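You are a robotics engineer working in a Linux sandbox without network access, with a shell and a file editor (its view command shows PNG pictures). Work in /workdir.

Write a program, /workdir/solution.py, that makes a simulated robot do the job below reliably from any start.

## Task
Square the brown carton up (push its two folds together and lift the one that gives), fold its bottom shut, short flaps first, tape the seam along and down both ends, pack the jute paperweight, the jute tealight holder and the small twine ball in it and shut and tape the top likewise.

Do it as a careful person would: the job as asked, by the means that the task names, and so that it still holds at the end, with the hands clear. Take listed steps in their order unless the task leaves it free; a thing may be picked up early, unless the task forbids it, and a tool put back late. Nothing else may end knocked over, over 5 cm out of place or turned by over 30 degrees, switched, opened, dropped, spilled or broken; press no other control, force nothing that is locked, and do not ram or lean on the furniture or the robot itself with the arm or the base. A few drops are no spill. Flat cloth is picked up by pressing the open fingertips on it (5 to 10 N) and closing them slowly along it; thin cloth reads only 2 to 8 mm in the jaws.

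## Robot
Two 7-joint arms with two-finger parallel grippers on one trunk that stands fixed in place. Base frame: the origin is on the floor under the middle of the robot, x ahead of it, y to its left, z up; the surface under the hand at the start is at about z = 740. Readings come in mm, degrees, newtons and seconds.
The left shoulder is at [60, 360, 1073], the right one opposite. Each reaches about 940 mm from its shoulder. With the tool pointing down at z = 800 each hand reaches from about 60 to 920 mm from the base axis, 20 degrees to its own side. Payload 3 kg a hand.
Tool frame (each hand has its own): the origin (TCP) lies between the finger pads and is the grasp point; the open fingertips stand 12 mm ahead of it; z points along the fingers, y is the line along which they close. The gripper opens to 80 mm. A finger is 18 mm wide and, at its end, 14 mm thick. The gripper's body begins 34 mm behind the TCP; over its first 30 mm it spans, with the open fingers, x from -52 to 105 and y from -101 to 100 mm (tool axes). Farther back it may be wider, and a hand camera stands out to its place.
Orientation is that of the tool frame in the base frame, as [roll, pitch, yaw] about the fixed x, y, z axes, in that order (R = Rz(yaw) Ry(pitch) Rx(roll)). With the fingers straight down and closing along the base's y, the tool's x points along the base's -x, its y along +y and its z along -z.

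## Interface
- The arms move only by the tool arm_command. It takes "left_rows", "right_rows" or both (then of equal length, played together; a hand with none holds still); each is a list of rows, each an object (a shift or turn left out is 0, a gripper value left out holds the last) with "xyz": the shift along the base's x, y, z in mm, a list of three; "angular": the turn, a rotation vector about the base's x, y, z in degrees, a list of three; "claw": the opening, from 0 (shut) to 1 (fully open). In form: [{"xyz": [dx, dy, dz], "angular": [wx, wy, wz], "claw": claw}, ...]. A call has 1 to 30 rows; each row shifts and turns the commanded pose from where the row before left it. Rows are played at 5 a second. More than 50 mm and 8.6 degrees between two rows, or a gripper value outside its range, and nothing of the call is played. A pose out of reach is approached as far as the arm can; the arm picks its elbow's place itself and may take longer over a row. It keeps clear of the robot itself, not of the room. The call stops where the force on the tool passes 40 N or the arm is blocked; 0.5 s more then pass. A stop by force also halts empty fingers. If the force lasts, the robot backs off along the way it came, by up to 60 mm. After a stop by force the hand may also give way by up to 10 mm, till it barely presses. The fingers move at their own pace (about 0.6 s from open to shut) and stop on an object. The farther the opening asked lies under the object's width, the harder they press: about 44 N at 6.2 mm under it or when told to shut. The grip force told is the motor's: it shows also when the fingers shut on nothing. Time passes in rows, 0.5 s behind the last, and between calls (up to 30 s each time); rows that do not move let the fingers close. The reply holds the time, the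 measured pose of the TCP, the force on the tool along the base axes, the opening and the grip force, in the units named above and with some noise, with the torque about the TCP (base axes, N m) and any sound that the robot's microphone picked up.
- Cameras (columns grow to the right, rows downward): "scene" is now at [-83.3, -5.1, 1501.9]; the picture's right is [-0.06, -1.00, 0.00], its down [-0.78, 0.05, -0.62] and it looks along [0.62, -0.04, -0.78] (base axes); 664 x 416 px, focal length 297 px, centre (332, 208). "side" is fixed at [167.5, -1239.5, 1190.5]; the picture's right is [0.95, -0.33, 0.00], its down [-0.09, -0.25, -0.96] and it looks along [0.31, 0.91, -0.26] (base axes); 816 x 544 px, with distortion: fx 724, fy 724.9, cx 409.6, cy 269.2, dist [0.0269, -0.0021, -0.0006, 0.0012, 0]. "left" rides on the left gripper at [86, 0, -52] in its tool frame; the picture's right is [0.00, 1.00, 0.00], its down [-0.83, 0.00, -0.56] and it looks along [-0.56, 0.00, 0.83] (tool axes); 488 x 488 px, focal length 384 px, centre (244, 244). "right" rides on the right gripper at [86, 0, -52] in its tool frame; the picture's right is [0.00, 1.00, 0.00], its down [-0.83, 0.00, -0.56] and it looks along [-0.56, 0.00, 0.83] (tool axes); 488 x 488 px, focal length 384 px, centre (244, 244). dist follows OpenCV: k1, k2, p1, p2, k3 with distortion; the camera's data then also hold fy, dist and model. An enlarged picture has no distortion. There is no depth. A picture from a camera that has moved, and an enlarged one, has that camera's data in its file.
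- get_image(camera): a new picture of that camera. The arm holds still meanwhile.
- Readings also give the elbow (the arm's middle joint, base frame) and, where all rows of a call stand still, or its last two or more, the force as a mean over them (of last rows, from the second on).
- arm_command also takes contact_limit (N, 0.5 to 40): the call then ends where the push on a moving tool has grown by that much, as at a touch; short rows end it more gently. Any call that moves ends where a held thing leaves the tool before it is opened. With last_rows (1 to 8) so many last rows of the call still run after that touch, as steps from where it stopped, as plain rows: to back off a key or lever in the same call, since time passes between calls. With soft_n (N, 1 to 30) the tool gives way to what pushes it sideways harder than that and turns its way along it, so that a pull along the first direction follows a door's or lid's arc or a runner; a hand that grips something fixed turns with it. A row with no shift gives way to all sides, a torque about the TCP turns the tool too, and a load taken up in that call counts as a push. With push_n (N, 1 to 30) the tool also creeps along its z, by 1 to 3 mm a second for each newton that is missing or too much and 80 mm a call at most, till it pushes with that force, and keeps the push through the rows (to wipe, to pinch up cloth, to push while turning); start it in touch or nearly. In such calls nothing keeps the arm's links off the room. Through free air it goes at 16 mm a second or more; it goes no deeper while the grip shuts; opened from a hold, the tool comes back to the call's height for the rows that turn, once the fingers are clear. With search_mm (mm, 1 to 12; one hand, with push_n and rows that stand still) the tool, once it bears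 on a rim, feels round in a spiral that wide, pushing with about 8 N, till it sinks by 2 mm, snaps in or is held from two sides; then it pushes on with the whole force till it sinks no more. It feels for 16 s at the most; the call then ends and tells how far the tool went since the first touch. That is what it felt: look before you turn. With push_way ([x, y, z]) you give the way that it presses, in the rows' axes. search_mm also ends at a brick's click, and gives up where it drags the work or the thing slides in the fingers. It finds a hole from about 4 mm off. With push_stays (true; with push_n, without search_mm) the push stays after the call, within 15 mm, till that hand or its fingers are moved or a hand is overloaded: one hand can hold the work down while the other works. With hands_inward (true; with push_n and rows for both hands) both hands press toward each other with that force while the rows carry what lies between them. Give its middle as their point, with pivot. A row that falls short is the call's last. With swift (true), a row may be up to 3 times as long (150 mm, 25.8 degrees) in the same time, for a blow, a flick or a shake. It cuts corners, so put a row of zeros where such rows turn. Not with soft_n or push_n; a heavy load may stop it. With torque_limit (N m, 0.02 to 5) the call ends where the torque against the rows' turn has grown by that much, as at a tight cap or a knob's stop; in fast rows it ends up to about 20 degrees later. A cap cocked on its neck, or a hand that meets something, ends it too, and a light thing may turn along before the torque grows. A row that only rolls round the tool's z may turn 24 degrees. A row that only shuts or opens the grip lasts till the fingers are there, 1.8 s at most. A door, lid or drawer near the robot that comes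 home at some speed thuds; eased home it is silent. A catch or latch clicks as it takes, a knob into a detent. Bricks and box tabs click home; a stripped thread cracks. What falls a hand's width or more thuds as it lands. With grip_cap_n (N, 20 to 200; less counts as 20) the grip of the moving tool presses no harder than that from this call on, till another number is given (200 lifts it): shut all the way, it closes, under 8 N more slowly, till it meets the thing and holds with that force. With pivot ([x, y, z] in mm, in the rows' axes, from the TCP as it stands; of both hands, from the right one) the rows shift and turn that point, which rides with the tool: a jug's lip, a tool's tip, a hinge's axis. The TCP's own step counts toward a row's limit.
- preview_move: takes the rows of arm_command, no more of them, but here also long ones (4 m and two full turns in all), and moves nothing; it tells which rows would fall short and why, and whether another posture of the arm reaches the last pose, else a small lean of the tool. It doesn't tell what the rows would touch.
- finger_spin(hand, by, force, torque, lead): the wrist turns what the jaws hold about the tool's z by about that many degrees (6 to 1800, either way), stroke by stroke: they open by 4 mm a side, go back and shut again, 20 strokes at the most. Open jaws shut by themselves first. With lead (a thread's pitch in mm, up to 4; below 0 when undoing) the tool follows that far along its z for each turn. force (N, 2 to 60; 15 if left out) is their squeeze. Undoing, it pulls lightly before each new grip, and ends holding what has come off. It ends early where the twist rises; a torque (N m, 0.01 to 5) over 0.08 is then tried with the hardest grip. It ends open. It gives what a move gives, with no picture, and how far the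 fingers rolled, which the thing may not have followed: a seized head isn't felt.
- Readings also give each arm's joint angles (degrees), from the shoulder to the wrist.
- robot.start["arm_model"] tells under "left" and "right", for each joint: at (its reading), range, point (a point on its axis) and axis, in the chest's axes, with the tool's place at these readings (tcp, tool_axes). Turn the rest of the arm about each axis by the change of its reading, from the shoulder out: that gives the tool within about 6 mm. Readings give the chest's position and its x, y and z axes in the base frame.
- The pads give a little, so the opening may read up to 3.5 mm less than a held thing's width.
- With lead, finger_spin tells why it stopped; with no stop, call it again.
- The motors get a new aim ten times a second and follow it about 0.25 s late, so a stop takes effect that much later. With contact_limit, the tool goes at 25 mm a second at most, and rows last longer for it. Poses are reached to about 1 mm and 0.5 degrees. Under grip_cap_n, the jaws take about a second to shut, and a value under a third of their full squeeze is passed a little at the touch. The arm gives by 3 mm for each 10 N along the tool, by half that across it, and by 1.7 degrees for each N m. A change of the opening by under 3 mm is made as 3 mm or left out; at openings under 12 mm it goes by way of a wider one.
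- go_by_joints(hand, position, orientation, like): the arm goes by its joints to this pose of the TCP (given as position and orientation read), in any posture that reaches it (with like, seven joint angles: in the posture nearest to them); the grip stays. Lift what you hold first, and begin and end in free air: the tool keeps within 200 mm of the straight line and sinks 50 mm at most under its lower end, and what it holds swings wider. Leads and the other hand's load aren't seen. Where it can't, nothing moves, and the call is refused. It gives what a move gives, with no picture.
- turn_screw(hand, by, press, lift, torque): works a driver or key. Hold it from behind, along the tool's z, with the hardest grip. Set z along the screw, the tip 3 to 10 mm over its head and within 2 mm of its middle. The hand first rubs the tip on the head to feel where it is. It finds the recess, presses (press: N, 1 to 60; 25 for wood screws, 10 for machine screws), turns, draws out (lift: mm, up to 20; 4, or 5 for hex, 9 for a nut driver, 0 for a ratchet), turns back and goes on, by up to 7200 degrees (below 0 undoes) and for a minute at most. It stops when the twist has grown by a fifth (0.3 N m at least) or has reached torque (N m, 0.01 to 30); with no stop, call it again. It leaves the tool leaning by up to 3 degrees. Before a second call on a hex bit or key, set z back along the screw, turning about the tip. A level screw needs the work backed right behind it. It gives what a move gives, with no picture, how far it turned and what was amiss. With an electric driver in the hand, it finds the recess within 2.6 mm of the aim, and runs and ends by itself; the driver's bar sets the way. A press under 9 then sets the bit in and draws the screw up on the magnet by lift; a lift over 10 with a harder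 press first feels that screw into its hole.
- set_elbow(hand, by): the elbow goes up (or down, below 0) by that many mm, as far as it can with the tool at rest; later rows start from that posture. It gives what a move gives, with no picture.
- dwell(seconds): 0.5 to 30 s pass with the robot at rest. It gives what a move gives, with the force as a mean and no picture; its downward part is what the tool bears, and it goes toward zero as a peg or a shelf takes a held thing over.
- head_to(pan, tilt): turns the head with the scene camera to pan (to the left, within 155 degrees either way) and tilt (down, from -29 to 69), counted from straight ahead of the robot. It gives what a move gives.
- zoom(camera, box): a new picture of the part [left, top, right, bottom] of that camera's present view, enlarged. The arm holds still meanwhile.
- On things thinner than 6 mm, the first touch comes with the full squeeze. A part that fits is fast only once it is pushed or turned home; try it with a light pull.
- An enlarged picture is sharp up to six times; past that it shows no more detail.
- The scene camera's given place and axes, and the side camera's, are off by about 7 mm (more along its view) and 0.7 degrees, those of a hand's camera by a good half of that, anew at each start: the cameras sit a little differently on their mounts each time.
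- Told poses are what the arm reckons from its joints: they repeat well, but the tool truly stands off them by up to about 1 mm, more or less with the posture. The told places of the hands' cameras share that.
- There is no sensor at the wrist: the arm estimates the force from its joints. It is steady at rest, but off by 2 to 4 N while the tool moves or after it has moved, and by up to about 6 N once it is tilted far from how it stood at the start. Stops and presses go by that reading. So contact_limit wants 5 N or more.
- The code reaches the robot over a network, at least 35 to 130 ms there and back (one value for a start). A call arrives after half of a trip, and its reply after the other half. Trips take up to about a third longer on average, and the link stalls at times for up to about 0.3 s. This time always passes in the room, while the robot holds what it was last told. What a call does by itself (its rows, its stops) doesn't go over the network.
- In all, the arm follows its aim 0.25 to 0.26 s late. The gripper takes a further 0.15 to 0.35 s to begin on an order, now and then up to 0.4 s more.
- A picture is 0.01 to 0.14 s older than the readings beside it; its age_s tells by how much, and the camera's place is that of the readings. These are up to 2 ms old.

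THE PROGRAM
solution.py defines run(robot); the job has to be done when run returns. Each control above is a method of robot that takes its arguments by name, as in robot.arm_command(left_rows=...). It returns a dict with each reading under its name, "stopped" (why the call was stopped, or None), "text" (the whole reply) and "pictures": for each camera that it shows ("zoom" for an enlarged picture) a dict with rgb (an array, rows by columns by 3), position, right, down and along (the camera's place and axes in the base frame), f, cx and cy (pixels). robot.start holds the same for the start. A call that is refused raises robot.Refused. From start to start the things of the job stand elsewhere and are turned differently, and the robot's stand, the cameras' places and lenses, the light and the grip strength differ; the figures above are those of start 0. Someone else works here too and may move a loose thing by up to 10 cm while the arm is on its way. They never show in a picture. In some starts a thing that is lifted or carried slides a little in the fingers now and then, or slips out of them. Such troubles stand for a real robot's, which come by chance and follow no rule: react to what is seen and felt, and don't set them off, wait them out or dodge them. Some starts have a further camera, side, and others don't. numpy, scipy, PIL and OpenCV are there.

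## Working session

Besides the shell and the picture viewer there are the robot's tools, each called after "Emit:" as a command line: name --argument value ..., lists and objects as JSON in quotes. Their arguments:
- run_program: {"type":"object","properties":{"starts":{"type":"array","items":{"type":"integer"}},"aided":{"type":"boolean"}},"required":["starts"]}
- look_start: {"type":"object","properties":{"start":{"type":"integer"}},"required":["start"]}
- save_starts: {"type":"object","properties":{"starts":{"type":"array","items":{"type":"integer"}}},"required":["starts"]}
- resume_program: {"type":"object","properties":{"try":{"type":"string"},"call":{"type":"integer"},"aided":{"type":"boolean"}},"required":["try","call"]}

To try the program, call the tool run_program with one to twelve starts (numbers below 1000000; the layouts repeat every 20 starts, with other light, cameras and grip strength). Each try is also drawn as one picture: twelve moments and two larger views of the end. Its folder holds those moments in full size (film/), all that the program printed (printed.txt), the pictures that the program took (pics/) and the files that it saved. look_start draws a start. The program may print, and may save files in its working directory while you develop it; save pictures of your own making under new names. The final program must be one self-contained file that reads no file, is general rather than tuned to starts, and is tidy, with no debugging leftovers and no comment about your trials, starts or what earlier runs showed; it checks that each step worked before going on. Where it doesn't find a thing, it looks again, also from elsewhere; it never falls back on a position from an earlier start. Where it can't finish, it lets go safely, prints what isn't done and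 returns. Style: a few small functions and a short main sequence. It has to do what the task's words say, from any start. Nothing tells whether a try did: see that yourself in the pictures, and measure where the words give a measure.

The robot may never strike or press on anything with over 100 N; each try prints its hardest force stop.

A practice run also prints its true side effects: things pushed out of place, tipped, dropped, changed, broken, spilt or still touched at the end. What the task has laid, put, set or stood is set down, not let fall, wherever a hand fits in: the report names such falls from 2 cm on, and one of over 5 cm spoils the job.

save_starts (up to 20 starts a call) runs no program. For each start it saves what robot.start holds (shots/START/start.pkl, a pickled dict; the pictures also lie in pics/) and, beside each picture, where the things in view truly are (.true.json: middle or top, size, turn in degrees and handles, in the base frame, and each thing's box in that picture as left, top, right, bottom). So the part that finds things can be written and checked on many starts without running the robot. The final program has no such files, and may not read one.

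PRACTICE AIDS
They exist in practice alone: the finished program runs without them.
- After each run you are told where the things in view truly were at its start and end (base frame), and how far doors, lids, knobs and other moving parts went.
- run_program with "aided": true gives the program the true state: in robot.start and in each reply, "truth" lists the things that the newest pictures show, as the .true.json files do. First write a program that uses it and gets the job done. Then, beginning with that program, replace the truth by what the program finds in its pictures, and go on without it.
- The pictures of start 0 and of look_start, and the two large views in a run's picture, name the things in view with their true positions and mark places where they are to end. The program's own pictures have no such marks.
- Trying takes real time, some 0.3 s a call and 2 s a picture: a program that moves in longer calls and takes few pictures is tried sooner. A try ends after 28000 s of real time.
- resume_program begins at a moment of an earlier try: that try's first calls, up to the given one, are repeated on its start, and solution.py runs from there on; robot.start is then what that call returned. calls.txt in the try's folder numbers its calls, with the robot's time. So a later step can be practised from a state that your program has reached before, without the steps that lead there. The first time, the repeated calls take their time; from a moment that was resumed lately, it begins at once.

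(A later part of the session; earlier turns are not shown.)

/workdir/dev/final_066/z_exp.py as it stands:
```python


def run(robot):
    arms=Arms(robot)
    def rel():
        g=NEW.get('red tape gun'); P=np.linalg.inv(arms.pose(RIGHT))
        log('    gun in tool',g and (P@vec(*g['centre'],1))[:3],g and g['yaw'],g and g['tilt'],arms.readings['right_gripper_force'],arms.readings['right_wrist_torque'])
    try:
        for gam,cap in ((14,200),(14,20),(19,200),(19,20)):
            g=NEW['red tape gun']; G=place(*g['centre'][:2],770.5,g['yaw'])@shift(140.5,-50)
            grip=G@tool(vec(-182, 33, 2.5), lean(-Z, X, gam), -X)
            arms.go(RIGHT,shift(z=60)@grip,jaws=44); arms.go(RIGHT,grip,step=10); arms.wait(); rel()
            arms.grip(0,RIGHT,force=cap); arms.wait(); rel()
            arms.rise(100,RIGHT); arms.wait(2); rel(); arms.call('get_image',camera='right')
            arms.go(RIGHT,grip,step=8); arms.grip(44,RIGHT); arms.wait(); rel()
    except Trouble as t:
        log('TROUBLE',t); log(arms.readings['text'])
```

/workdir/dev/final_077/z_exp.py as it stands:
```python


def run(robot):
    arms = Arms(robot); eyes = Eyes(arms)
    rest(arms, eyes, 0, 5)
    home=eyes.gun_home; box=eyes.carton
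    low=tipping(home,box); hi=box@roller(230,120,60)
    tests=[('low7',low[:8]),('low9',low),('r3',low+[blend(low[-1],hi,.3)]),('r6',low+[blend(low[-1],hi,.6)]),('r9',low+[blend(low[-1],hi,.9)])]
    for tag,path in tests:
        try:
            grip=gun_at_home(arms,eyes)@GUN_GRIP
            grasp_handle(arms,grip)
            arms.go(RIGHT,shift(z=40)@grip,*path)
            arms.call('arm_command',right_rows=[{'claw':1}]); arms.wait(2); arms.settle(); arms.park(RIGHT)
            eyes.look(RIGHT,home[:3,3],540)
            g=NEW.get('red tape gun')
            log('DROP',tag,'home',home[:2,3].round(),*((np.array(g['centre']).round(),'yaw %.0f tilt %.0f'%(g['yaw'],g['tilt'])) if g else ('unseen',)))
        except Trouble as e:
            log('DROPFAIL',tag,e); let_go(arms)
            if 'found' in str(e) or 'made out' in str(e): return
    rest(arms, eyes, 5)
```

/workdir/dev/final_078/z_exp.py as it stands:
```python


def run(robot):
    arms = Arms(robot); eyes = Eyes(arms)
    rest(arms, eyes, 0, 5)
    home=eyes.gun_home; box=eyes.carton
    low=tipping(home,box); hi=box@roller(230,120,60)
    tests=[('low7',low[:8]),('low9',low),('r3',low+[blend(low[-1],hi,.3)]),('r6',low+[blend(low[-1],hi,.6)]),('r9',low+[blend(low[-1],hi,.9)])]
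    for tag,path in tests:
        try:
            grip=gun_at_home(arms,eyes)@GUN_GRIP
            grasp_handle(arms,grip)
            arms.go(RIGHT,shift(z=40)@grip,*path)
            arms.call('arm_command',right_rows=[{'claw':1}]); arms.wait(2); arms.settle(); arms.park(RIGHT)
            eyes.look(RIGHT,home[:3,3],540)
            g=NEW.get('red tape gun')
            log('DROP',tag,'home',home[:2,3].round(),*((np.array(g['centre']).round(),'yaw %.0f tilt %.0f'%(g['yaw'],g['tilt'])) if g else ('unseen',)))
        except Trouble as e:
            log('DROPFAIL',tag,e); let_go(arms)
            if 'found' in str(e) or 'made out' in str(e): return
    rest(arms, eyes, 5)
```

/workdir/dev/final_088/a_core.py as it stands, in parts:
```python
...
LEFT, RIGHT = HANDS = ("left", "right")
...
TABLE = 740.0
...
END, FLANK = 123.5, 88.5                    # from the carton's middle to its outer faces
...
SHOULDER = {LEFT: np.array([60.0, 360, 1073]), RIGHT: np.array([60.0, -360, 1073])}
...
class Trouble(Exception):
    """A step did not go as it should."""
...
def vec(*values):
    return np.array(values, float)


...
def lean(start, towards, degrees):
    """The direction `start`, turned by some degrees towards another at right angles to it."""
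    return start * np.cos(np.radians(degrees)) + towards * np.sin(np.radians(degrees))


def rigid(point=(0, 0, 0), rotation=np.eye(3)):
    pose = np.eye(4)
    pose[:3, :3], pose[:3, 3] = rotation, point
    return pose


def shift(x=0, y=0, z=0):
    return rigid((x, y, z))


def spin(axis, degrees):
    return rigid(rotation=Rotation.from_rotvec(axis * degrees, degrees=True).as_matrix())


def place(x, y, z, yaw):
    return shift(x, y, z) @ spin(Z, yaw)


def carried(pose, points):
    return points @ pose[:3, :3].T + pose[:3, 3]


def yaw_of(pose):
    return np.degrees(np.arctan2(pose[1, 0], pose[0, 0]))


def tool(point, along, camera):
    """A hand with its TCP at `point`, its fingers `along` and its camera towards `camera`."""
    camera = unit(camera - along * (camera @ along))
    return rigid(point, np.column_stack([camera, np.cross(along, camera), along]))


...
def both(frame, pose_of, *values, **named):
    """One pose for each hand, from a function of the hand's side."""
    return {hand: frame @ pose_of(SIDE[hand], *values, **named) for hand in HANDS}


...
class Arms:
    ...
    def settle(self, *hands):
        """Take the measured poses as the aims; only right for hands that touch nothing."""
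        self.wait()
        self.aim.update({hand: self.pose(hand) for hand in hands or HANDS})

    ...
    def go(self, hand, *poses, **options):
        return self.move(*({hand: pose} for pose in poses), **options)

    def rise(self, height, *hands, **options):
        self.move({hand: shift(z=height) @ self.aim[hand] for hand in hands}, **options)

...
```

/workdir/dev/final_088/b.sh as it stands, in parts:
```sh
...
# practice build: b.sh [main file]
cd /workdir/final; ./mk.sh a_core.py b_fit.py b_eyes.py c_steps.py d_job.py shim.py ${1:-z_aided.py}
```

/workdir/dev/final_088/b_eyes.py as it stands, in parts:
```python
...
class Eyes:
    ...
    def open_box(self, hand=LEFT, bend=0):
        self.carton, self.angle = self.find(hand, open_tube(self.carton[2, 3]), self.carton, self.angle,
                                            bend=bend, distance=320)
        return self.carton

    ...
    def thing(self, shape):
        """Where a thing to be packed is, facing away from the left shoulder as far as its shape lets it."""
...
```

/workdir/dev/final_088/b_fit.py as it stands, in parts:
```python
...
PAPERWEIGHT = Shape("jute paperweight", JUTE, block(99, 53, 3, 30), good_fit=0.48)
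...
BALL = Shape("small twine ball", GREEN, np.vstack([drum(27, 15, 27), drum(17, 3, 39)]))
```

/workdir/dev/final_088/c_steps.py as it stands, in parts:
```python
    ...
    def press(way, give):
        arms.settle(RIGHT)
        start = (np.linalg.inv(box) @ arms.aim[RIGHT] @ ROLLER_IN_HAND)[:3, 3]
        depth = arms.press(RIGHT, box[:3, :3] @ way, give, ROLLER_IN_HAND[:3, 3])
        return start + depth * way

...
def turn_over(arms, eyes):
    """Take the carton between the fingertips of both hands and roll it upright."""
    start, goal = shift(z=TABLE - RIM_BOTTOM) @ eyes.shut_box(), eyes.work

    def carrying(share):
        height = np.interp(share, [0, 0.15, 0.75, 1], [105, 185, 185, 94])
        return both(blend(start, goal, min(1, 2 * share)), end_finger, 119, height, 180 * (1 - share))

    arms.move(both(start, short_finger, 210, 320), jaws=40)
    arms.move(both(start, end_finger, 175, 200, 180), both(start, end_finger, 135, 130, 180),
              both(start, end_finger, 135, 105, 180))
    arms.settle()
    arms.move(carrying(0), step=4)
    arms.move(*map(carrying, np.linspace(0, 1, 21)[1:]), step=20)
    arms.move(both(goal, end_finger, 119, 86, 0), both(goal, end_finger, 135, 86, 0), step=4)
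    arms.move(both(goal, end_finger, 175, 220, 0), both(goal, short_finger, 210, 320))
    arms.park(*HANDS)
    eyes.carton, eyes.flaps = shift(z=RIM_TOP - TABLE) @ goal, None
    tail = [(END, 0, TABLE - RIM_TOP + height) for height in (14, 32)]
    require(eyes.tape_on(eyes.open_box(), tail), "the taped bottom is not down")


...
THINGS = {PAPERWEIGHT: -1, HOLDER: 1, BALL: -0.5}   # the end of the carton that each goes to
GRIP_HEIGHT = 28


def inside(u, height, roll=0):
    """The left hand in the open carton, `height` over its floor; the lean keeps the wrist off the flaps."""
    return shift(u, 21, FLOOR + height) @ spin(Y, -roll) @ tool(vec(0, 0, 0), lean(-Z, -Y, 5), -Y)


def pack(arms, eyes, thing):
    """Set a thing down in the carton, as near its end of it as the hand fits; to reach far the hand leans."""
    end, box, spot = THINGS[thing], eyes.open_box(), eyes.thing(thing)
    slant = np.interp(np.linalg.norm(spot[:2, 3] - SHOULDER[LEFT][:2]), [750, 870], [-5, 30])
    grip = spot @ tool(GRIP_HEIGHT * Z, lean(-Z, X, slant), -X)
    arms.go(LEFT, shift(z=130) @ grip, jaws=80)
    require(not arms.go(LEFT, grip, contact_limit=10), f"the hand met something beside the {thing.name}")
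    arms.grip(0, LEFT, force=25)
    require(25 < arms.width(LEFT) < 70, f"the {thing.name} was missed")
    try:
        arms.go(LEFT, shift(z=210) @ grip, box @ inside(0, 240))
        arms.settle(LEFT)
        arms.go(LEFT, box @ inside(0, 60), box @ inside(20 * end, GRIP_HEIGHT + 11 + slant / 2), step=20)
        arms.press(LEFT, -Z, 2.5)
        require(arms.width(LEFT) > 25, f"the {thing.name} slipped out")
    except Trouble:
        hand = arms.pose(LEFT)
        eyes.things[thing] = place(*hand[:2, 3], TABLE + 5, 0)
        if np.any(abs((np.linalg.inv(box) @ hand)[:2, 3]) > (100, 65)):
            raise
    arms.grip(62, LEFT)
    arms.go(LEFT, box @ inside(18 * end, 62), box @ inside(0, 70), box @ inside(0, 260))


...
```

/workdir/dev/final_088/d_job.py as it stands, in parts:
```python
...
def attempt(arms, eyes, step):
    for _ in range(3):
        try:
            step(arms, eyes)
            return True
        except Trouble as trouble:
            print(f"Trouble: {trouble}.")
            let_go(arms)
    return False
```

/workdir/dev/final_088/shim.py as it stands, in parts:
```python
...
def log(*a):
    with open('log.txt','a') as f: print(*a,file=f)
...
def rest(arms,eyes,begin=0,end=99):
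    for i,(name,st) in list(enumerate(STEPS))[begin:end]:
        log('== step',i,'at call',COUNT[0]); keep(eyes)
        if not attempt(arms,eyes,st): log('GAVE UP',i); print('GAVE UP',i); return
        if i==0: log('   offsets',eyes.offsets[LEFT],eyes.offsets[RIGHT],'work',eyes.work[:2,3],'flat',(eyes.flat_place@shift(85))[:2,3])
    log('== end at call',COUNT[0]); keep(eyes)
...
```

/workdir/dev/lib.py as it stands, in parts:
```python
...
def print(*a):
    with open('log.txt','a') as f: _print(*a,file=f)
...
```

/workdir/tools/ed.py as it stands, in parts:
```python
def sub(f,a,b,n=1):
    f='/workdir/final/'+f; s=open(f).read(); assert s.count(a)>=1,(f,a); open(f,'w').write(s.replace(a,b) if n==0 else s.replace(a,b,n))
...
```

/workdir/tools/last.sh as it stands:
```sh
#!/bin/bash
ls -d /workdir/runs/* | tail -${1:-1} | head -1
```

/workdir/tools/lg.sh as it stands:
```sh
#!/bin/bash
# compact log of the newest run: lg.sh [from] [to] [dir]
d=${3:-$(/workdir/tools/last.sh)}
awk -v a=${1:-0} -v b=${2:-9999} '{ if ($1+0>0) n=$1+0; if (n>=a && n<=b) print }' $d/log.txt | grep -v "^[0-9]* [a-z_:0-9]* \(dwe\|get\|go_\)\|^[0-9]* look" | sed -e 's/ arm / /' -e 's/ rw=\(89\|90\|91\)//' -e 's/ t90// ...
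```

```bash
cd /workdir; cat final/z_exp.py; cat tools/res.sh
```

```text
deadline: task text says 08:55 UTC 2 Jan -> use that
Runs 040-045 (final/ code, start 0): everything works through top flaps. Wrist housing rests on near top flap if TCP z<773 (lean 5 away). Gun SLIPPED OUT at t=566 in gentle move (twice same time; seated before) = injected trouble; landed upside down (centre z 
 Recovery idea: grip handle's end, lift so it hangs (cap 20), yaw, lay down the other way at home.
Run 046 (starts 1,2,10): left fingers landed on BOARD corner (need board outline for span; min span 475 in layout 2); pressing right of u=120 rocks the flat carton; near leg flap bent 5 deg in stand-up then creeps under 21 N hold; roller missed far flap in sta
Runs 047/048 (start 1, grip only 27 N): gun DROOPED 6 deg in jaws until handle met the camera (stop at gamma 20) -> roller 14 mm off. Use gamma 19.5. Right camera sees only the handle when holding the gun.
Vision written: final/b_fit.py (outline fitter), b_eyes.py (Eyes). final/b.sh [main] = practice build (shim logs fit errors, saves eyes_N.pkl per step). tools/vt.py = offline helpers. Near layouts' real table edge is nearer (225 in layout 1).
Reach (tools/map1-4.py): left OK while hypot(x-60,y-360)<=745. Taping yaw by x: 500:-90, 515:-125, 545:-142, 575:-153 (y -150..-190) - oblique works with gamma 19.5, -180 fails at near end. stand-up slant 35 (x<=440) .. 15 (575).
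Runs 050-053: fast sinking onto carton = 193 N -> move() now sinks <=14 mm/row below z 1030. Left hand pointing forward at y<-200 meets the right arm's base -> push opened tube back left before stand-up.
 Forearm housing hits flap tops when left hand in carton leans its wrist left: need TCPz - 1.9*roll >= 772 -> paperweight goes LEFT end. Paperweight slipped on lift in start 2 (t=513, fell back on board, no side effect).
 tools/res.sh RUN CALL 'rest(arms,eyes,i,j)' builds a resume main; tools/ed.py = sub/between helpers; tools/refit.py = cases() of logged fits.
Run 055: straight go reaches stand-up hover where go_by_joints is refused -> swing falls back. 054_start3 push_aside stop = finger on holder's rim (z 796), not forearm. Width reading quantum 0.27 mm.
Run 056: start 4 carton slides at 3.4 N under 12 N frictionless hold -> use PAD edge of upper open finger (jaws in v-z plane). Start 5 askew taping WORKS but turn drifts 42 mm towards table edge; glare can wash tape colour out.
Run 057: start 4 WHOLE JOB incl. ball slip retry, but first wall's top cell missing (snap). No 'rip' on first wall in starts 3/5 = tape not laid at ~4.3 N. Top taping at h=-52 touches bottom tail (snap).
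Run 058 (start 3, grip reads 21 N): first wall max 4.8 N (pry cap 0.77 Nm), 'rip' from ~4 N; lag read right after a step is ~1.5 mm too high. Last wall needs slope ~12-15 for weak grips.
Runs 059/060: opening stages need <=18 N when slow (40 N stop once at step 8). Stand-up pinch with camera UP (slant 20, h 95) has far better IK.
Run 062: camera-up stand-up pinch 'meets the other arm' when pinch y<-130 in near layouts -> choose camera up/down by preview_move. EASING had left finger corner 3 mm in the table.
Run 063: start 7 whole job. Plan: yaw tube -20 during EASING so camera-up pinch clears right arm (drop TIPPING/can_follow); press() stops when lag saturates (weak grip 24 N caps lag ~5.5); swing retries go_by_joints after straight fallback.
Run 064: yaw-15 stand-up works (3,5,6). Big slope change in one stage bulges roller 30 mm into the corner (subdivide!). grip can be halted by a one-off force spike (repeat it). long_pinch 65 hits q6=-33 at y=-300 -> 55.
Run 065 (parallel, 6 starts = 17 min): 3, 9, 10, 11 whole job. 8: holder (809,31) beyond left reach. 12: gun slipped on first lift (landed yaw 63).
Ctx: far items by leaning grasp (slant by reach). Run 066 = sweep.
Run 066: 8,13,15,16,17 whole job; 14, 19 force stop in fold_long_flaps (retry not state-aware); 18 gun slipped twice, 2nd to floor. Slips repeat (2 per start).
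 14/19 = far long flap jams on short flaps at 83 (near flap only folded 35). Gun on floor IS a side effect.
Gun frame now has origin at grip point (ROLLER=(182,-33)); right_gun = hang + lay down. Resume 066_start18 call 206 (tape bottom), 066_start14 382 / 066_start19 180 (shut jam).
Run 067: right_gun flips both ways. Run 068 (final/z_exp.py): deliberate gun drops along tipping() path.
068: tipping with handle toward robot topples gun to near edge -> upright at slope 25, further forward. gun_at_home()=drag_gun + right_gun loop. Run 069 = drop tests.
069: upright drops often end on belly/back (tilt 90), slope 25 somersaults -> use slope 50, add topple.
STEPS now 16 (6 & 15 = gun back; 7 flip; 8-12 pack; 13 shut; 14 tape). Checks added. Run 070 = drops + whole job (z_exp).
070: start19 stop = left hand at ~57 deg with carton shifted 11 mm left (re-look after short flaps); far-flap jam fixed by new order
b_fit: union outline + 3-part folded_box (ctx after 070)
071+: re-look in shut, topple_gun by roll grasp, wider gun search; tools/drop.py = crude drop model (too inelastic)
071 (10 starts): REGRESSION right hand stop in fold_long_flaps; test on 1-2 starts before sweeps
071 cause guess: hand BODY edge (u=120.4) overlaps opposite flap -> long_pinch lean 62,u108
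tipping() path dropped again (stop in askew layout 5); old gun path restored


def run(robot):
    arms=Arms(robot); eyes=Eyes(arms); eyes.view=lambda camera: None
    rs=np.random.default_rng(int(np.sum(robot.start['pictures']['scene']['rgb'],dtype=np.int64)))
    arms.park(*HANDS)
    lim=np.array([(-164,164),(-99,99),(-164,164),(6,174),(-164,164),(-33,179),(-209,119)])
    for n in range(9):
        while True:
            x,y,yaw=rs.uniform(395,470),rs.uniform(-600,-405),rs.uniform(-28,20)
            if 362<np.hypot(x-60,y+360)<440: break
        gun=place(x,y,GUN_HEIGHT,yaw); grip=gun@GUN_GRIP; box=place(385,-170,rs.choice([RIM_TOP,RIM_BOTTOM]),-90)
        for v in 'ABC':
            up={'A':shift(z=150)@grip,'B':LIFT@grip,'C':gun@tool(vec(30,0,150),-Z,-X)}[v]; J=[]; at='look'
            def go(name,*p,**k):
                nonlocal at; at=name; arms.go(RIGHT,*p,**k); J.append(arms.readings['right_joint angles'])
            try:
                eyes.look(RIGHT,top_of(GUN,state_of(gun)),330)
                go('approach',*([shift(z=100)@grip] if v=='A' else [up,shift(z=45)@grip]))
                go('down',shift(z=4)@grip,step=5); jg=J[-1]; go('lift',up)
                go('over',*(box@roller(*s) for s in((230,120,60),(60,85,80,10),(-160,80,84,10))))
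                go('along',*(box@roller(*s) for s in((144,20,80),(190,-20,58))))
                go('back',box@roller(260,110,64)); go('home',up,shift(z=25)@grip); go('set',grip,step=5); jb=J[-1]
                go('off',shift(z=100)@grip if v=='A' else up); at='ok'
                m=np.minimum(np.array(J)-lim[:,0],lim[:,1]-np.array(J)).min(axis=0)
                log('RES',v,'ok','%.0f %.0f %.0f'%(x,y,yaw),'margin %.0f j%d'%(m.min(),m.argmin()+1),np.array(jg).astype(int),np.array(jb).astype(int))
            except Trouble as t:
                log('RES',v,'FAIL',at,'%.0f %.0f %.0f'%(x,y,yaw),np.array(arms.readings['right_joint angles']).astype(int),t)
                arms.settle()
            with suppress(Trouble): arms.park(RIGHT)
#!/bin/bash
# res.sh RUN CALL [body file]: builds a main that resumes with eyes_CALL.pkl; body defaults to rest(arms,eyes,$STEP,$END)
cd /workdir; python3 - "$@" <<'P'
import sys,os
run,call,body=sys.argv[1:4]
b=open(f'runs/{run}/eyes_{call}.pkl','rb').read()
body=open(body).read() if os.path.exists(body) else '    '+body+'\n'
open('final/z_res.py','w').write(f'\n\ndef run(robot):\n    arms,eyes=resumed(robot,{b!r})\n'+body)
P
final/b.sh z_res.py
```

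```bash
cd /workdir && cat > /tmp/gaps.py <<'E'
import glob,re,numpy as np,ast
out={}
for d in sorted(glob.glob('runs/07[3-9]_*')+glob.glob('runs/08*')):
    try: L=open(d+'/fits.txt').read().splitlines()
    except: continue
    box=None; n=int(d.split('start')[1])%20
    for l in L:
        p=l.split('|'); name=p[1].strip("'"); st=ast.literal_eval(p[4])
        if name=='open carton': box=st
        elif name.startswith(('jute','small')) and box and p[5]!='None':
            t=ast.literal_eval(p[5].replace('np.float64','')); a=np.radians(box[3]); dx,dy=t[0]-box[0],t[1]-box[1]
            u,v=dx*np.cos(a)+dy*np.sin(a),-dx*np.sin(a)+dy*np.cos(a)
            g=np.hypot(max(0,abs(u)-123.5),max(0,abs(v)-88.5))
            out.setdefault((n,name.split()[1][:4]),[]).append((int(g),int(u),int(v)))
for k in sorted(out):
    s=sorted(set(out[k]))
    if s[0][0]<170: print(k,s[:3])
E
python3 /tmp/gaps.py; tools/lg.sh 393 425 runs/074_start37 | grep -v let_go | cut -c1-170 | head -14; tools/lg.sh 418 450 runs/083_start89 | grep -v let_go| cut -c1-170 | head -14
```

```text
(0, 'teal') [(144, -258, 139), (148, -261, 143)]
(3, 'pape') [(145, -266, 113), (145, -265, 119)]
(3, 'twin') [(101, -197, 157), (101, -192, 163), (103, -195, 162)]
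(5, 'pape') [(155, -276, 118), (155, -275, 120), (163, -285, 113)]
(5, 'twin') [(94, -196, 147), (102, -199, 156), (103, -204, 153)]
(6, 'teal') [(168, -292, 13), (168, -292, 26), (173, -296, 20)]
(8, 'pape') [(157, -263, 159), (158, -266, 155), (158, -265, 157)]
(8, 'teal') [(143, -189, 215), (144, -188, 217), (145, -186, 219)]
(9, 'twin') [(104, -227, 103), (336, -429, 228), (342, -440, 219)]
(10, 'twin') [(110, -230, 115), (111, -232, 111), (111, -232, 112)]
(16, 'twin') [(23, -146, -31), (29, -152, -26), (173, -285, 149)]
(17, 'twin') [(103, -217, 133), (311, -384, 259), (313, -370, 281)]
393 pack:1011 L[729 155 776] F[0 -1 -1] w46.1 | rw=88 pap[472 -123 764] tea[474 -289 767] C[539 -214 792] y-90
394 pack:1014 L[570 -74 988] F[2 0 -2] w34.6 | pap[472 -123 764] tea[474 -289 767] C[539 -214 792] y-90 HEARD thud STOP stopped in row 14 (left hand): the held thing left
TROUBLE the was stopped (stopped in row 14 (left hand): the held thing left the tool; the commanded pose is now the measured one)
   slant left 12 21
   fit open carton 0.60 [ 449. -218.  848.  -90.   90.] err [-2.5 -0.7  4.7  0.4  2.2]
   fit small twine ball 0.39 [582.   3. 742. -40.   0.] err [ 0.5  3.2 -3.3  0.   0. ]
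   fit small twine ball 0.41 [584.  -2. 740. -40.   0.] err [ 3.  -2.3 -5.   0.   0. ]
416 pack:1009 L[584 -3 898] F[0 0 -1] w79.9 | pap[472 -123 764] tea[474 -289 767] C[539 -214 792] y-90
417 pack:1010 L[584 -3 769] F[1 -1 -2] w79.9 | pap[472 -124 764] tea[474 -290 767] C[539 -215 792] y-90
418 pack:1011 L[584 -2 768] F[1 0 -2] w45.4 
419 pack:1014 L[470 -218 988] F[0 -1 -2] w44.4 | rw=88 pap[472 -124 764] tea[474 -290 767] C[539 -215 792] y-90
421 pack:1016 L[471 -218 785] F[0 0 -1] w44.4 | rw=88 pap[472 -124 764] tea[474 -290 767] twi[467 -218 782] C[539 -215 792] y-90
422 pack:1017 L[471 -218 783] F[0 -1 -1] w44.4 | rw=88 pap[472 -124 764] tea[474 -290 767] twi[467 -218 780] C[539 -215 792] y-90
423 pack:1017 L[471 -218 781] F[1 -1 -1] w44.4 | rw=88 pap[472 -124 764] tea[474 -290 767] twi[467 -218 777] C[539 -215 792] y-90
418 pack:1024 L[728 210 777] F[0 0 1] w45.4 | rw=88 pap[526 -129 764] tea[529 -289 767] C[591 -220 792] y-90
419 pack:1027 L[574 -119 988] F[1 1 1] w26.0 | rw=88 pap[526 -129 764] tea[529 -289 767] C[591 -220 792] y-90 HEARD thud STOP stopped in row 16 (left hand): the held thin
TROUBLE the was stopped (stopped in row 16 (left hand): the held thing left the tool; the commanded pose is now the measured one)
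   slant left 12 27
   fit open carton 0.61 [ 503. -223.  846.  -89.   90.] err [-0.7 -0.1  2.8  0.8  2.2]
   fit small twine ball 0.11 [598.  -9. 750. -43.   0.] err [ -6.  -14.1   5.    0.    0. ]
438 find:421 L[549 -119 1080] F[-1 1 -1] w79.9 
440 find:421 L[350 600 1080] F[0 2 -1] w79.9 
441 search:407 hea 
   fit small twine ball 0.74 [583.  17. 745. -43.   0.] err [-20.8  12.2   0.    0.    0. ]
   fit small twine ball 0.71 [603.   6. 740. -43.   0.] err [-1.   0.5 -5.   0.   0. ]
446 pack:1022 L[602 5 898] F[0 1 2] w79.9 | pap[526 -129 764] tea[529 -289 767] C[591 -220 792] y-90
447 pack:1023 L[603 5 768] F[-1 1 2] w79.9 
448 pack:1024 L[603 5 768] F[-1 0 2] w45.4 
```

```bash
cd /workdir && cat tools/ed.py && cat > /tmp/e1.py <<'E'
exec(open('tools/ed.py').read())
sub('c_steps.py','''GRIP_HEIGHT = 28
''','''GRIP_HEIGHT = 28
HAND_OUTLINE = np.vstack(np.linspace([(-20, -100, -34), (20, -100, -34), (-52, 0, -62)],
                                     [(-20, 100, -34), (20, 100, -34), (108, 0, -64)], 21))
''')
sub('c_steps.py','''def pack(arms, eyes, thing):
    """Set a thing down in the carton, as near its end of it as the hand fits; to reach far the hand leans."""
    end, box, spot = THINGS[thing], eyes.open_box(), eyes.thing(thing)
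    slant = np.interp(np.linalg.norm(spot[:2, 3] - SHOULDER[LEFT][:2]), [750, 870], [-5, 30])
    grip = spot @ tool(GRIP_HEIGHT * Z, lean(-Z, X, slant), -X)
    arms.go(LEFT, shift(z=130) @ grip, jaws=80)
''','''def room_beside(box, points):
    """How far the nearest of some points lies outside the carton's walls."""
    return (abs(carried(np.linalg.inv(box), points)[..., :2]) - (END, FLANK)).max(axis=-1).min()


def grip_on(box, spot, turns):
    """The left hand on a thing, and its slant: it leans to reach far, and turns and leans to keep off the carton."""
    least = np.interp(np.linalg.norm(spot[:2, 3] - SHOULDER[LEFT][:2]), [750, 870], [-5, 30])
    grips = [(spot @ spin(Z, turn) @ tool(GRIP_HEIGHT * Z, lean(-Z, X, slant), -X), slant)
             for slant in (least, 30) for turn in sorted(turns, key=abs)]
    return max(grips, key=lambda grip: min(10, room_beside(box, carried(grip[0], HAND_OUTLINE))))


def draw_clear(arms, box, spot):
    """Draw the paperweight under the fingertips away from the carton's left end."""
    u = (np.linalg.inv(box) @ spot)[0, 3]
    hand = place(*spot[:3, 3], yaw_of(box)) @ tool(vec(-15, 0, 52), lean(-Z, X, 12), -X)
    arms.go(LEFT, shift(z=190) @ hand, hand, jaws=20)
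    arms.settle(LEFT)
    arms.press(LEFT, -Z, 3)
    arms.go(LEFT, rigid((-END - 125 - u) * box[:3, 0]) @ arms.aim[LEFT], step=8)
    arms.rise(190, LEFT)


def pack(arms, eyes, thing):
    """Set a thing down in the carton, as near its end of it as the hand fits."""
    end, box, spot = THINGS[thing], eyes.open_box(), eyes.thing(thing)
    if room_beside(box, spot[:3, 3]) < 0:
        return
    grip, slant = grip_on(box, spot, (0, -15, 15) if thing is PAPERWEIGHT else range(-75, 76, 5))
    if room_beside(box, carried(grip, HAND_OUTLINE)) < 0 and thing is PAPERWEIGHT:
        draw_clear(arms, box, spot)
        raise Trouble(f"the {thing.name} lay too near the carton")
    log("   grip", round(slant), round(yaw_of(np.linalg.inv(spot) @ grip @ spin(Z, 180))), round(room_beside(box, carried(grip, HAND_OUTLINE))))
    arms.go(LEFT, shift(z=200) @ grip, shift(z=130) @ grip, jaws=80)
''')
sub('c_steps.py','''arms.go(LEFT, shift(z=210) @ grip, box @ inside(0, 240))''','''arms.go(LEFT, shift(z=210) @ grip, box @ inside(-180, 240), box @ inside(0, 240))''')
sub('d_job.py','for _ in range(3):','for _ in range(5):')
E
python3 /tmp/e1.py; grep -n "== step" runs/088_start96/log.txt | tail -6
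```

```text
def sub(f,a,b,n=1):
    f='/workdir/final/'+f; s=open(f).read(); assert s.count(a)>=1,(f,a); open(f,'w').write(s.replace(a,b) if n==0 else s.replace(a,b,n))
def between(f,a,b,new):
    f='/workdir/final/'+f; s=open(f).read(); i=s.index(a); j=s.index(b,i) if b else len(s); open(f,'w').write(s[:i]+new+s[j:])
369:== step 7 at call 310
408:== step 8 at call 345
432:== step 9 at call 365
438:== step 10 at call 370
491:== step 11 at call 415
497:== step 12 at call 420
```

```bash
cd /workdir && tools/lg.sh 425 500 runs/088_start86 | grep -v let_go | cut -c1-200 | head -60; awk '$1>=452 && $1<=458' runs/088_start86/joints.txt
```

```text
425 fold_short_flaps:719 L[412 -94 913] F[-2 0 2] w80.0 R[409 -478 914] F[4 1 3] w80.0 | pap[413 -194 764] tea[412 -356 767] twi[408 -277 765] C[476 -287 792] y-91
426 fold_short_flaps:720 L[412 -167 825] F[-2 -3 4] w80.0 R[411 -406 825] F[6 2 4] w80.0 | btf=-3 ltf=122 rtf=123 pap[413 -194 764] tea[412 -356 767] twi[408 -276 765] C[477 -287 792] y-91
428 fold_short_flaps:722 L[412 -174 896] F[-3 0 -1] w80.0 R[410 -399 898] F[3 -1 1] w80.0 | ltf=74 rtf=74 pap[412 -194 764] tea[412 -356 767] twi[407 -276 765] C[476 -286 792] y-90
429 fold_short_flaps:723 L[412 -120 1021] F[-4 -1 0] w80.0 R[410 -452 1022] F[4 -1 1] w80.0 
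   slant left 12 30
   fit folded carton 0.70 [ 390. -285.  840.  -90.   -1.] err [ 1.2  1.9 -3.4 -0.3 -1.4]
436 fold_long_flaps:739 L[304 -115 943] F[-2 -4 2] w31.7 
437 fold_long_flaps:740 R[370 -285 989] F[2 0 1] w80.0 
438 fold_long_flaps:741 R[370 -285 854] F[3 1 3] w80.0 | ltf=92 rtf=92 pap[412 -194 764] tea[412 -356 767] twi[407 -276 765] C[476 -286 792] y-90
439 pinch:732 L[302 -168 915] F[-1 -4 0] w31.7 
440 pinch:733 L[303 -168 915] F[-1 -4 0] w3.0 
441 fold:737 L[344 -168 902] F[1 -8 3] w3.4 | btf=35 ltf=92 rtf=92 pap[412 -193 764] tea[412 -356 767] twi[407 -276 765] C[475 -286 792] y-90
442 fold_long_flaps:744 R[412 -480 1046] F[3 2 0] w80.0 | btf=36 ltf=85 rtf=87 pap[411 -193 764] tea[410 -355 767] twi[405 -276 765] C[474 -286 792] y-90
443 fold_long_flaps:745 R[476 -454 943] F[4 0 2] w32.0 | btf=36 ltf=85 rtf=87 pap[410 -193 764] tea[410 -355 767] twi[405 -276 765] C[474 -286 792] y-90
444 pinch:732 R[476 -392 910] F[4 0 2] w32.0 
445 pinch:733 R[476 -391 911] F[2 1 3] w3.2 | btf=36 ltf=85 rtf=87 pap[411 -193 764] tea[412 -355 767] twi[406 -276 765] C[475 -285 792] y-90
446 fold:737 L[360 -169 883] F[1 -9 1] w3.4 | btf=57 ltf=87 rtf=88 pap[410 -193 764] tea[411 -355 767] twi[406 -276 765] C[474 -285 792] y-90
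447 fold:737 R[419 -391 878] F[-2 2 7] w3.4 | btf=57 Ftf=59 ltf=88 rtf=88 pap[409 -193 764] tea[412 -355 768] twi[406 -276 765] C[475 -284 792] y-89
448 fold_long_flaps:749 L[367 -169 866] F[2 -8 0] w3.6 R[412 -391 862] F[-1 4 7] w3.4 | btf=71 Ftf=74 pap[408 -193 764] tea[412 -355 767] twi[405 -276 765] C[474 -284 792] y-89
450 fold_long_flaps:751 L[349 -169 895] F[0 -10 0] w3.1 R[430 -390 891] F[0 5 3] w3.4 | btf=44 Ftf=44 ltf=87 rtf=87 pap[408 -193 764] tea[412 -355 767] twi[405 -276 765] C[474 -284 792] y-89
451 fold_long_flaps:752 L[349 -169 895] F[-1 -6 0] w16.1 R[430 -390 891] F[4 1 4] w16.4 | btf=40 Ftf=42 ltf=87 rtf=87 pap[409 -193 764] tea[412 -355 767] twi[406 -275 764] C[474 -284 792] y-
452 fold_long_flaps:753 L[393 -54 1019] F[-3 -6 0] w16.1 R[386 -507 1014] F[3 -1 2] w16.4 
453 fold_long_flaps:754 R[387 -506 1081] F[2 0 2] w16.4 
455 fold_long_flaps:754 R[350 -600 1080] F[4 0 0] w16.4 
456 set_creases:762 L[389 -238 934] F[-1 -2 2] w75.7 
457 set_creases:763 L[390 -238 868] F[-2 0 14] w74.9 | btf=80 Ftf=79 pap[409 -193 764] tea[412 -355 767] twi[405 -276 764] C[474 -284 792] y-89
TROUBLE the left hand fell short
   slant left 12 24
   fit folded carton 0.66 [ 388. -281.  842.  -89.   47.] err [ 1.1  1.4 -2.   0.  -3.5]
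473 set_creases:762 L[388 -243 927] F[0 -1 2] w76.0 | btf=46 Ftf=46 ltf=88 rtf=88 pap[408 -189 764] tea[411 -351 767] twi[405 -271 764] C[474 -280 792] y-89
474 set_creases:763 L[388 -244 860] F[-2 -1 14] w74.8 | btf=88 Ftf=88 pap[408 -189 763] tea[411 -351 767] twi[405 -271 764] C[474 -280 792] y-89
476 set_creases:765 L[387 -242 987] F[-2 -1 0] w76.0 | btf=52 Ftf=52 ltf=88 rtf=88 pap[408 -188 764] tea[411 -351 767] twi[405 -271 764] C[474 -280 792] y-89
   slant left 12 24
   fit folded carton 0.65 [ 388. -281.  842.  -89.   52.] err [ 1.1  1.8 -1.6 -0.1  1.8]
== step 14 at call 479
   slant left 12 24
   fit folded carton 0.67 [ 388. -281.  842.  -89.   52.] err [ 1.1  1.2 -1.5 -0.1 -0.1]
   fit tape gun 0.87 [ 476. -596.  770.   11.    0.] err 
   fit tape gun 0.63 [ 478. -596.  770.   11.    0.] err 
   fit tape gun 0.41 [ 552. -576.  770.   14.    0.] err 
   fit tape gun 0.25 [ 486. -590.  770.  190.    0.] err 
   fit tape gun 0.79 [ 476. -596.  766.   11.    0.] err [ 0.9 -1.9 -5.   0.5  0. ]
492 grasp_gun:806 R[477 -596 819] F[4 1 2] w43.8 
493 grasp_gun:807 R[478 -596 778] F[2 0 0] w43.8 
494 grasp_gun:808 R[477 -596 774] F[3 0 1] w43.8 
495 grasp_gun:809 R[477 -596 774] F[2 2 2] w22.0 
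497 hold_shut:872 L[350 600 1080] F[-1 0 0] w80.0 
499 hold_shut:873 L[296 -200 1019] F[-2 -1 -1] w80.0 
500 hold_shut:874 L[295 -200 888] F[-3 -1 0] w80.0 
452 [-50.0, 63.9, 90.1, 143.5, 15.9, 19.7, -48.3] [-24.5, -6.0, -27.9, 145.7, 52.0, 91.4, -14.0]
453 [-50.0, 64.1, 90.0, 143.5, 15.9, 19.7, -48.4] [-25.0, -14.7, -27.2, 143.9, 50.3, 94.8, -4.6]
454 [-50.1, 64.1, 90.0, 143.5, 15.9, 19.7, -48.4] [-13.2, -33.9, -24.0, 147.3, -14.6, 65.0, -27.3]
455 [-50.0, 64.1, 90.0, 143.5, 15.9, 19.7, -48.4] [-13.2, -33.8, -23.9, 147.2, -14.5, 65.1, -27.3]
456 [19.3, 34.2, 43.2, 109.3, -21.6, 29.7, -19.3] [-13.2, -33.9, -23.9, 147.2, -14.5, 65.1, -27.3]
457 [24.2, 40.4, 36.7, 108.8, -26.2, 22.9, -17.2] [-13.2, -33.9, -23.9, 147.2, -14.5, 65.1, -27.3]
458 [24.2, 40.4, 36.7, 108.8, -26.2, 22.9, -17.2] [-13.2, -33.9, -23.9, 147.2, -14.5, 65.1, -27.3]
```

```bash
cd /workdir && tools/lg.sh 288 345 runs/088_start102 | cut -c1-200 | head -60; awk '$1>=297 && $1<=301' runs/088_start102/joints.txt; grep offsets runs/088_start102/log.txt
```

```text
   fit tape gun 0.88 [ 434. -417.  770.   -7.    0.] err 
   fit tape gun 0.65 [ 437. -418.  770.   -7.    0.] err 
   fit tape gun 0.46 [ 515. -427.  770.   -7.    0.] err 
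   fit tape gun 0.27 [ 445. -413.  770.  171.    0.] err 
   fit tape gun 0.86 [ 438. -417.  766.   -7.    0.] err [ 1.   0.5 -5.  -0.   0. ]
== step 7 at call 292
   fit folded carton 0.57 [ 379. -162.  930.  -91.   83.] err [-1.5  2.8  3.2  0.4  0.4]
299 turn_over:992 L[405 94 1072] F[1 -1 0] w39.6 R[398 -419 1072] F[0 -1 1] w40.0 | rw=88 C[294 -160 876] y-91
300 turn_over:993 L[382 -14 860] F[0 -1 2] w39.6 R[376 -309 865] F[-2 0 4] w40.0 | rw=88 C[294 -160 876] y-91 STOP stopped in row 24 (right hand): the force on the tool passed its limit at 5
TROUBLE the was stopped (stopped in row 24 (right hand): the force on the tool passed its limit at 50 N (the readings are from after the stop); the commanded pose is now the measured one)
302 let_go:1077 R[376 -308 867] F[-1 3 5] w56.2 | rw=88 C[294 -160 876] y-91
303 let_go:1078 R[375 -337 874] F[-1 1 1] w56.2 
304 let_go:1080 R[375 -337 1080] F[-1 1 0] w56.2 
306 let_go:1080 R[350 -600 1080] F[0 0 0] w56.2 
308 let_go:1077 L[382 -13 860] F[-1 -1 2] w55.4 
309 let_go:1078 L[382 16 868] F[-1 -1 2] w55.4 
310 let_go:1080 L[382 16 1080] F[0 -3 2] w55.4 
312 let_go:1080 L[350 600 1080] F[0 0 1] w55.4 
   fit folded carton 0.58 [ 380. -162.  930.  -91.   82.] err [-1.2  2.6  3.3  0.5 -0.3]
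316 turn_over:992 L[404 93 1072] F[-1 -1 0] w39.6 R[399 -419 1072] F[1 0 1] w40.0 
317 turn_over:993 L[381 -15 848] F[0 -1 2] w39.6 R[377 -311 848] F[0 1 3] w40.0 
319 turn_over:996 L[381 -26 848] F[-2 10 4] w40.0 R[380 -301 847] F[1 -9 3] w40.7 | rw=88 C[294 -160 876] y-90
320 turn_over:997 L[386 -20 926] F[1 9 4] w40.0 R[384 -294 924] F[-4 -13 -2] w40.3 | rw=88 C[471 -155 959] y-90 t133
321 turn_over:997 L[387 -19 836] F[2 8 1] w40.0 R[385 -294 836] F[-4 -8 2] w40.3 | rw=88 C[471 -154 798] y-91 t88
322 turn_over:998 L[385 -8 828] F[-1 -2 2] w39.6 R[385 -306 828] F[-2 1 0] w40.0 | rw=88 C[472 -155 792] y-91
323 turn_over:999 L[408 100 1071] F[0 0 -1] w39.6 R[407 -414 1071] F[1 0 0] w40.0 
324 turn_over:1000 L[407 100 1080] F[0 0 0] w39.6 
325 turn_over:1000 R[407 -414 1079] F[1 1 0] w40.0 
327 turn_over:1000 L[350 600 1080] F[0 0 2] w39.6 
329 turn_over:1000 R[350 -600 1080] F[1 0 0] w40.0 
   fit open carton 0.56 [ 384. -159.  844.  -90.   90.] err [-0.5 -2.2  0.4  0.6  2.2]
342 tape_on:514 R[366 -326 1081] F[0 1 0] w79.9 
344 tape_on:514 R[350 -600 1080] F[0 2 1] w79.9 
   tape [56 61 62 79]
== step 8 at call 344
297 [23.5, 20.7, 37.8, 77.7, 6.8, 96.5, 61.1] [-13.2, -33.9, -24.1, 147.2, -14.6, 65.1, -27.3]
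298 [23.5, 20.7, 37.8, 77.7, 6.8, 96.5, 61.1] [-13.2, -33.9, -24.1, 147.2, -14.6, 65.1, -27.3]
299 [10.4, -21.7, 25.4, 139.2, 10.4, 60.8, 28.5] [-3.4, -37.5, -5.9, 153.4, -4.3, 64.2, -5.5]
300 [58.7, 21.6, -25.5, 146.9, 121.5, 77.1, -163.4] [69.6, -59.7, -111.3, 159.9, 6.3, 42.6, -125.3]
301 [58.7, 21.6, -25.5, 146.9, 121.5, 77.1, -163.4] [69.6, -60.0, -111.4, 159.8, 6.4, 42.7, -125.2]
   offsets [ -5.    0.9 -12.2] [3.  2.7 5.1] work [ 385.  -156.5] flat [ 375.  -115.9]
```

```bash
cd /workdir && cat > /tmp/e2.py <<'E'
exec(open('tools/ed.py').read())
sub('c_steps.py','''both(start, end_finger, 135, 130, 180),
              both(start, end_finger, 135, 105, 180))''','''both(start, end_finger, 129, 140, 180),
              both(start, end_finger, 129, 105, 180))''')
E
python3 /tmp/e2.py
cat > /tmp/body.py <<'E'
    eyes.things[BALL]=place(485,-14,TABLE+5,0)
    rest(arms,eyes,12,13)
    # practice: take the holder and the ball out again is not needed; end here
E
tools/res.sh 088_start96 420 /tmp/body.py; grep -n "^44[4-6]" runs/088_start96/calls.txt | cut -c1-150
```

```text
444:444 808.3 s go_by_joints
445:445 809.1 s arm_command
446:446 813.6 s arm_command
```

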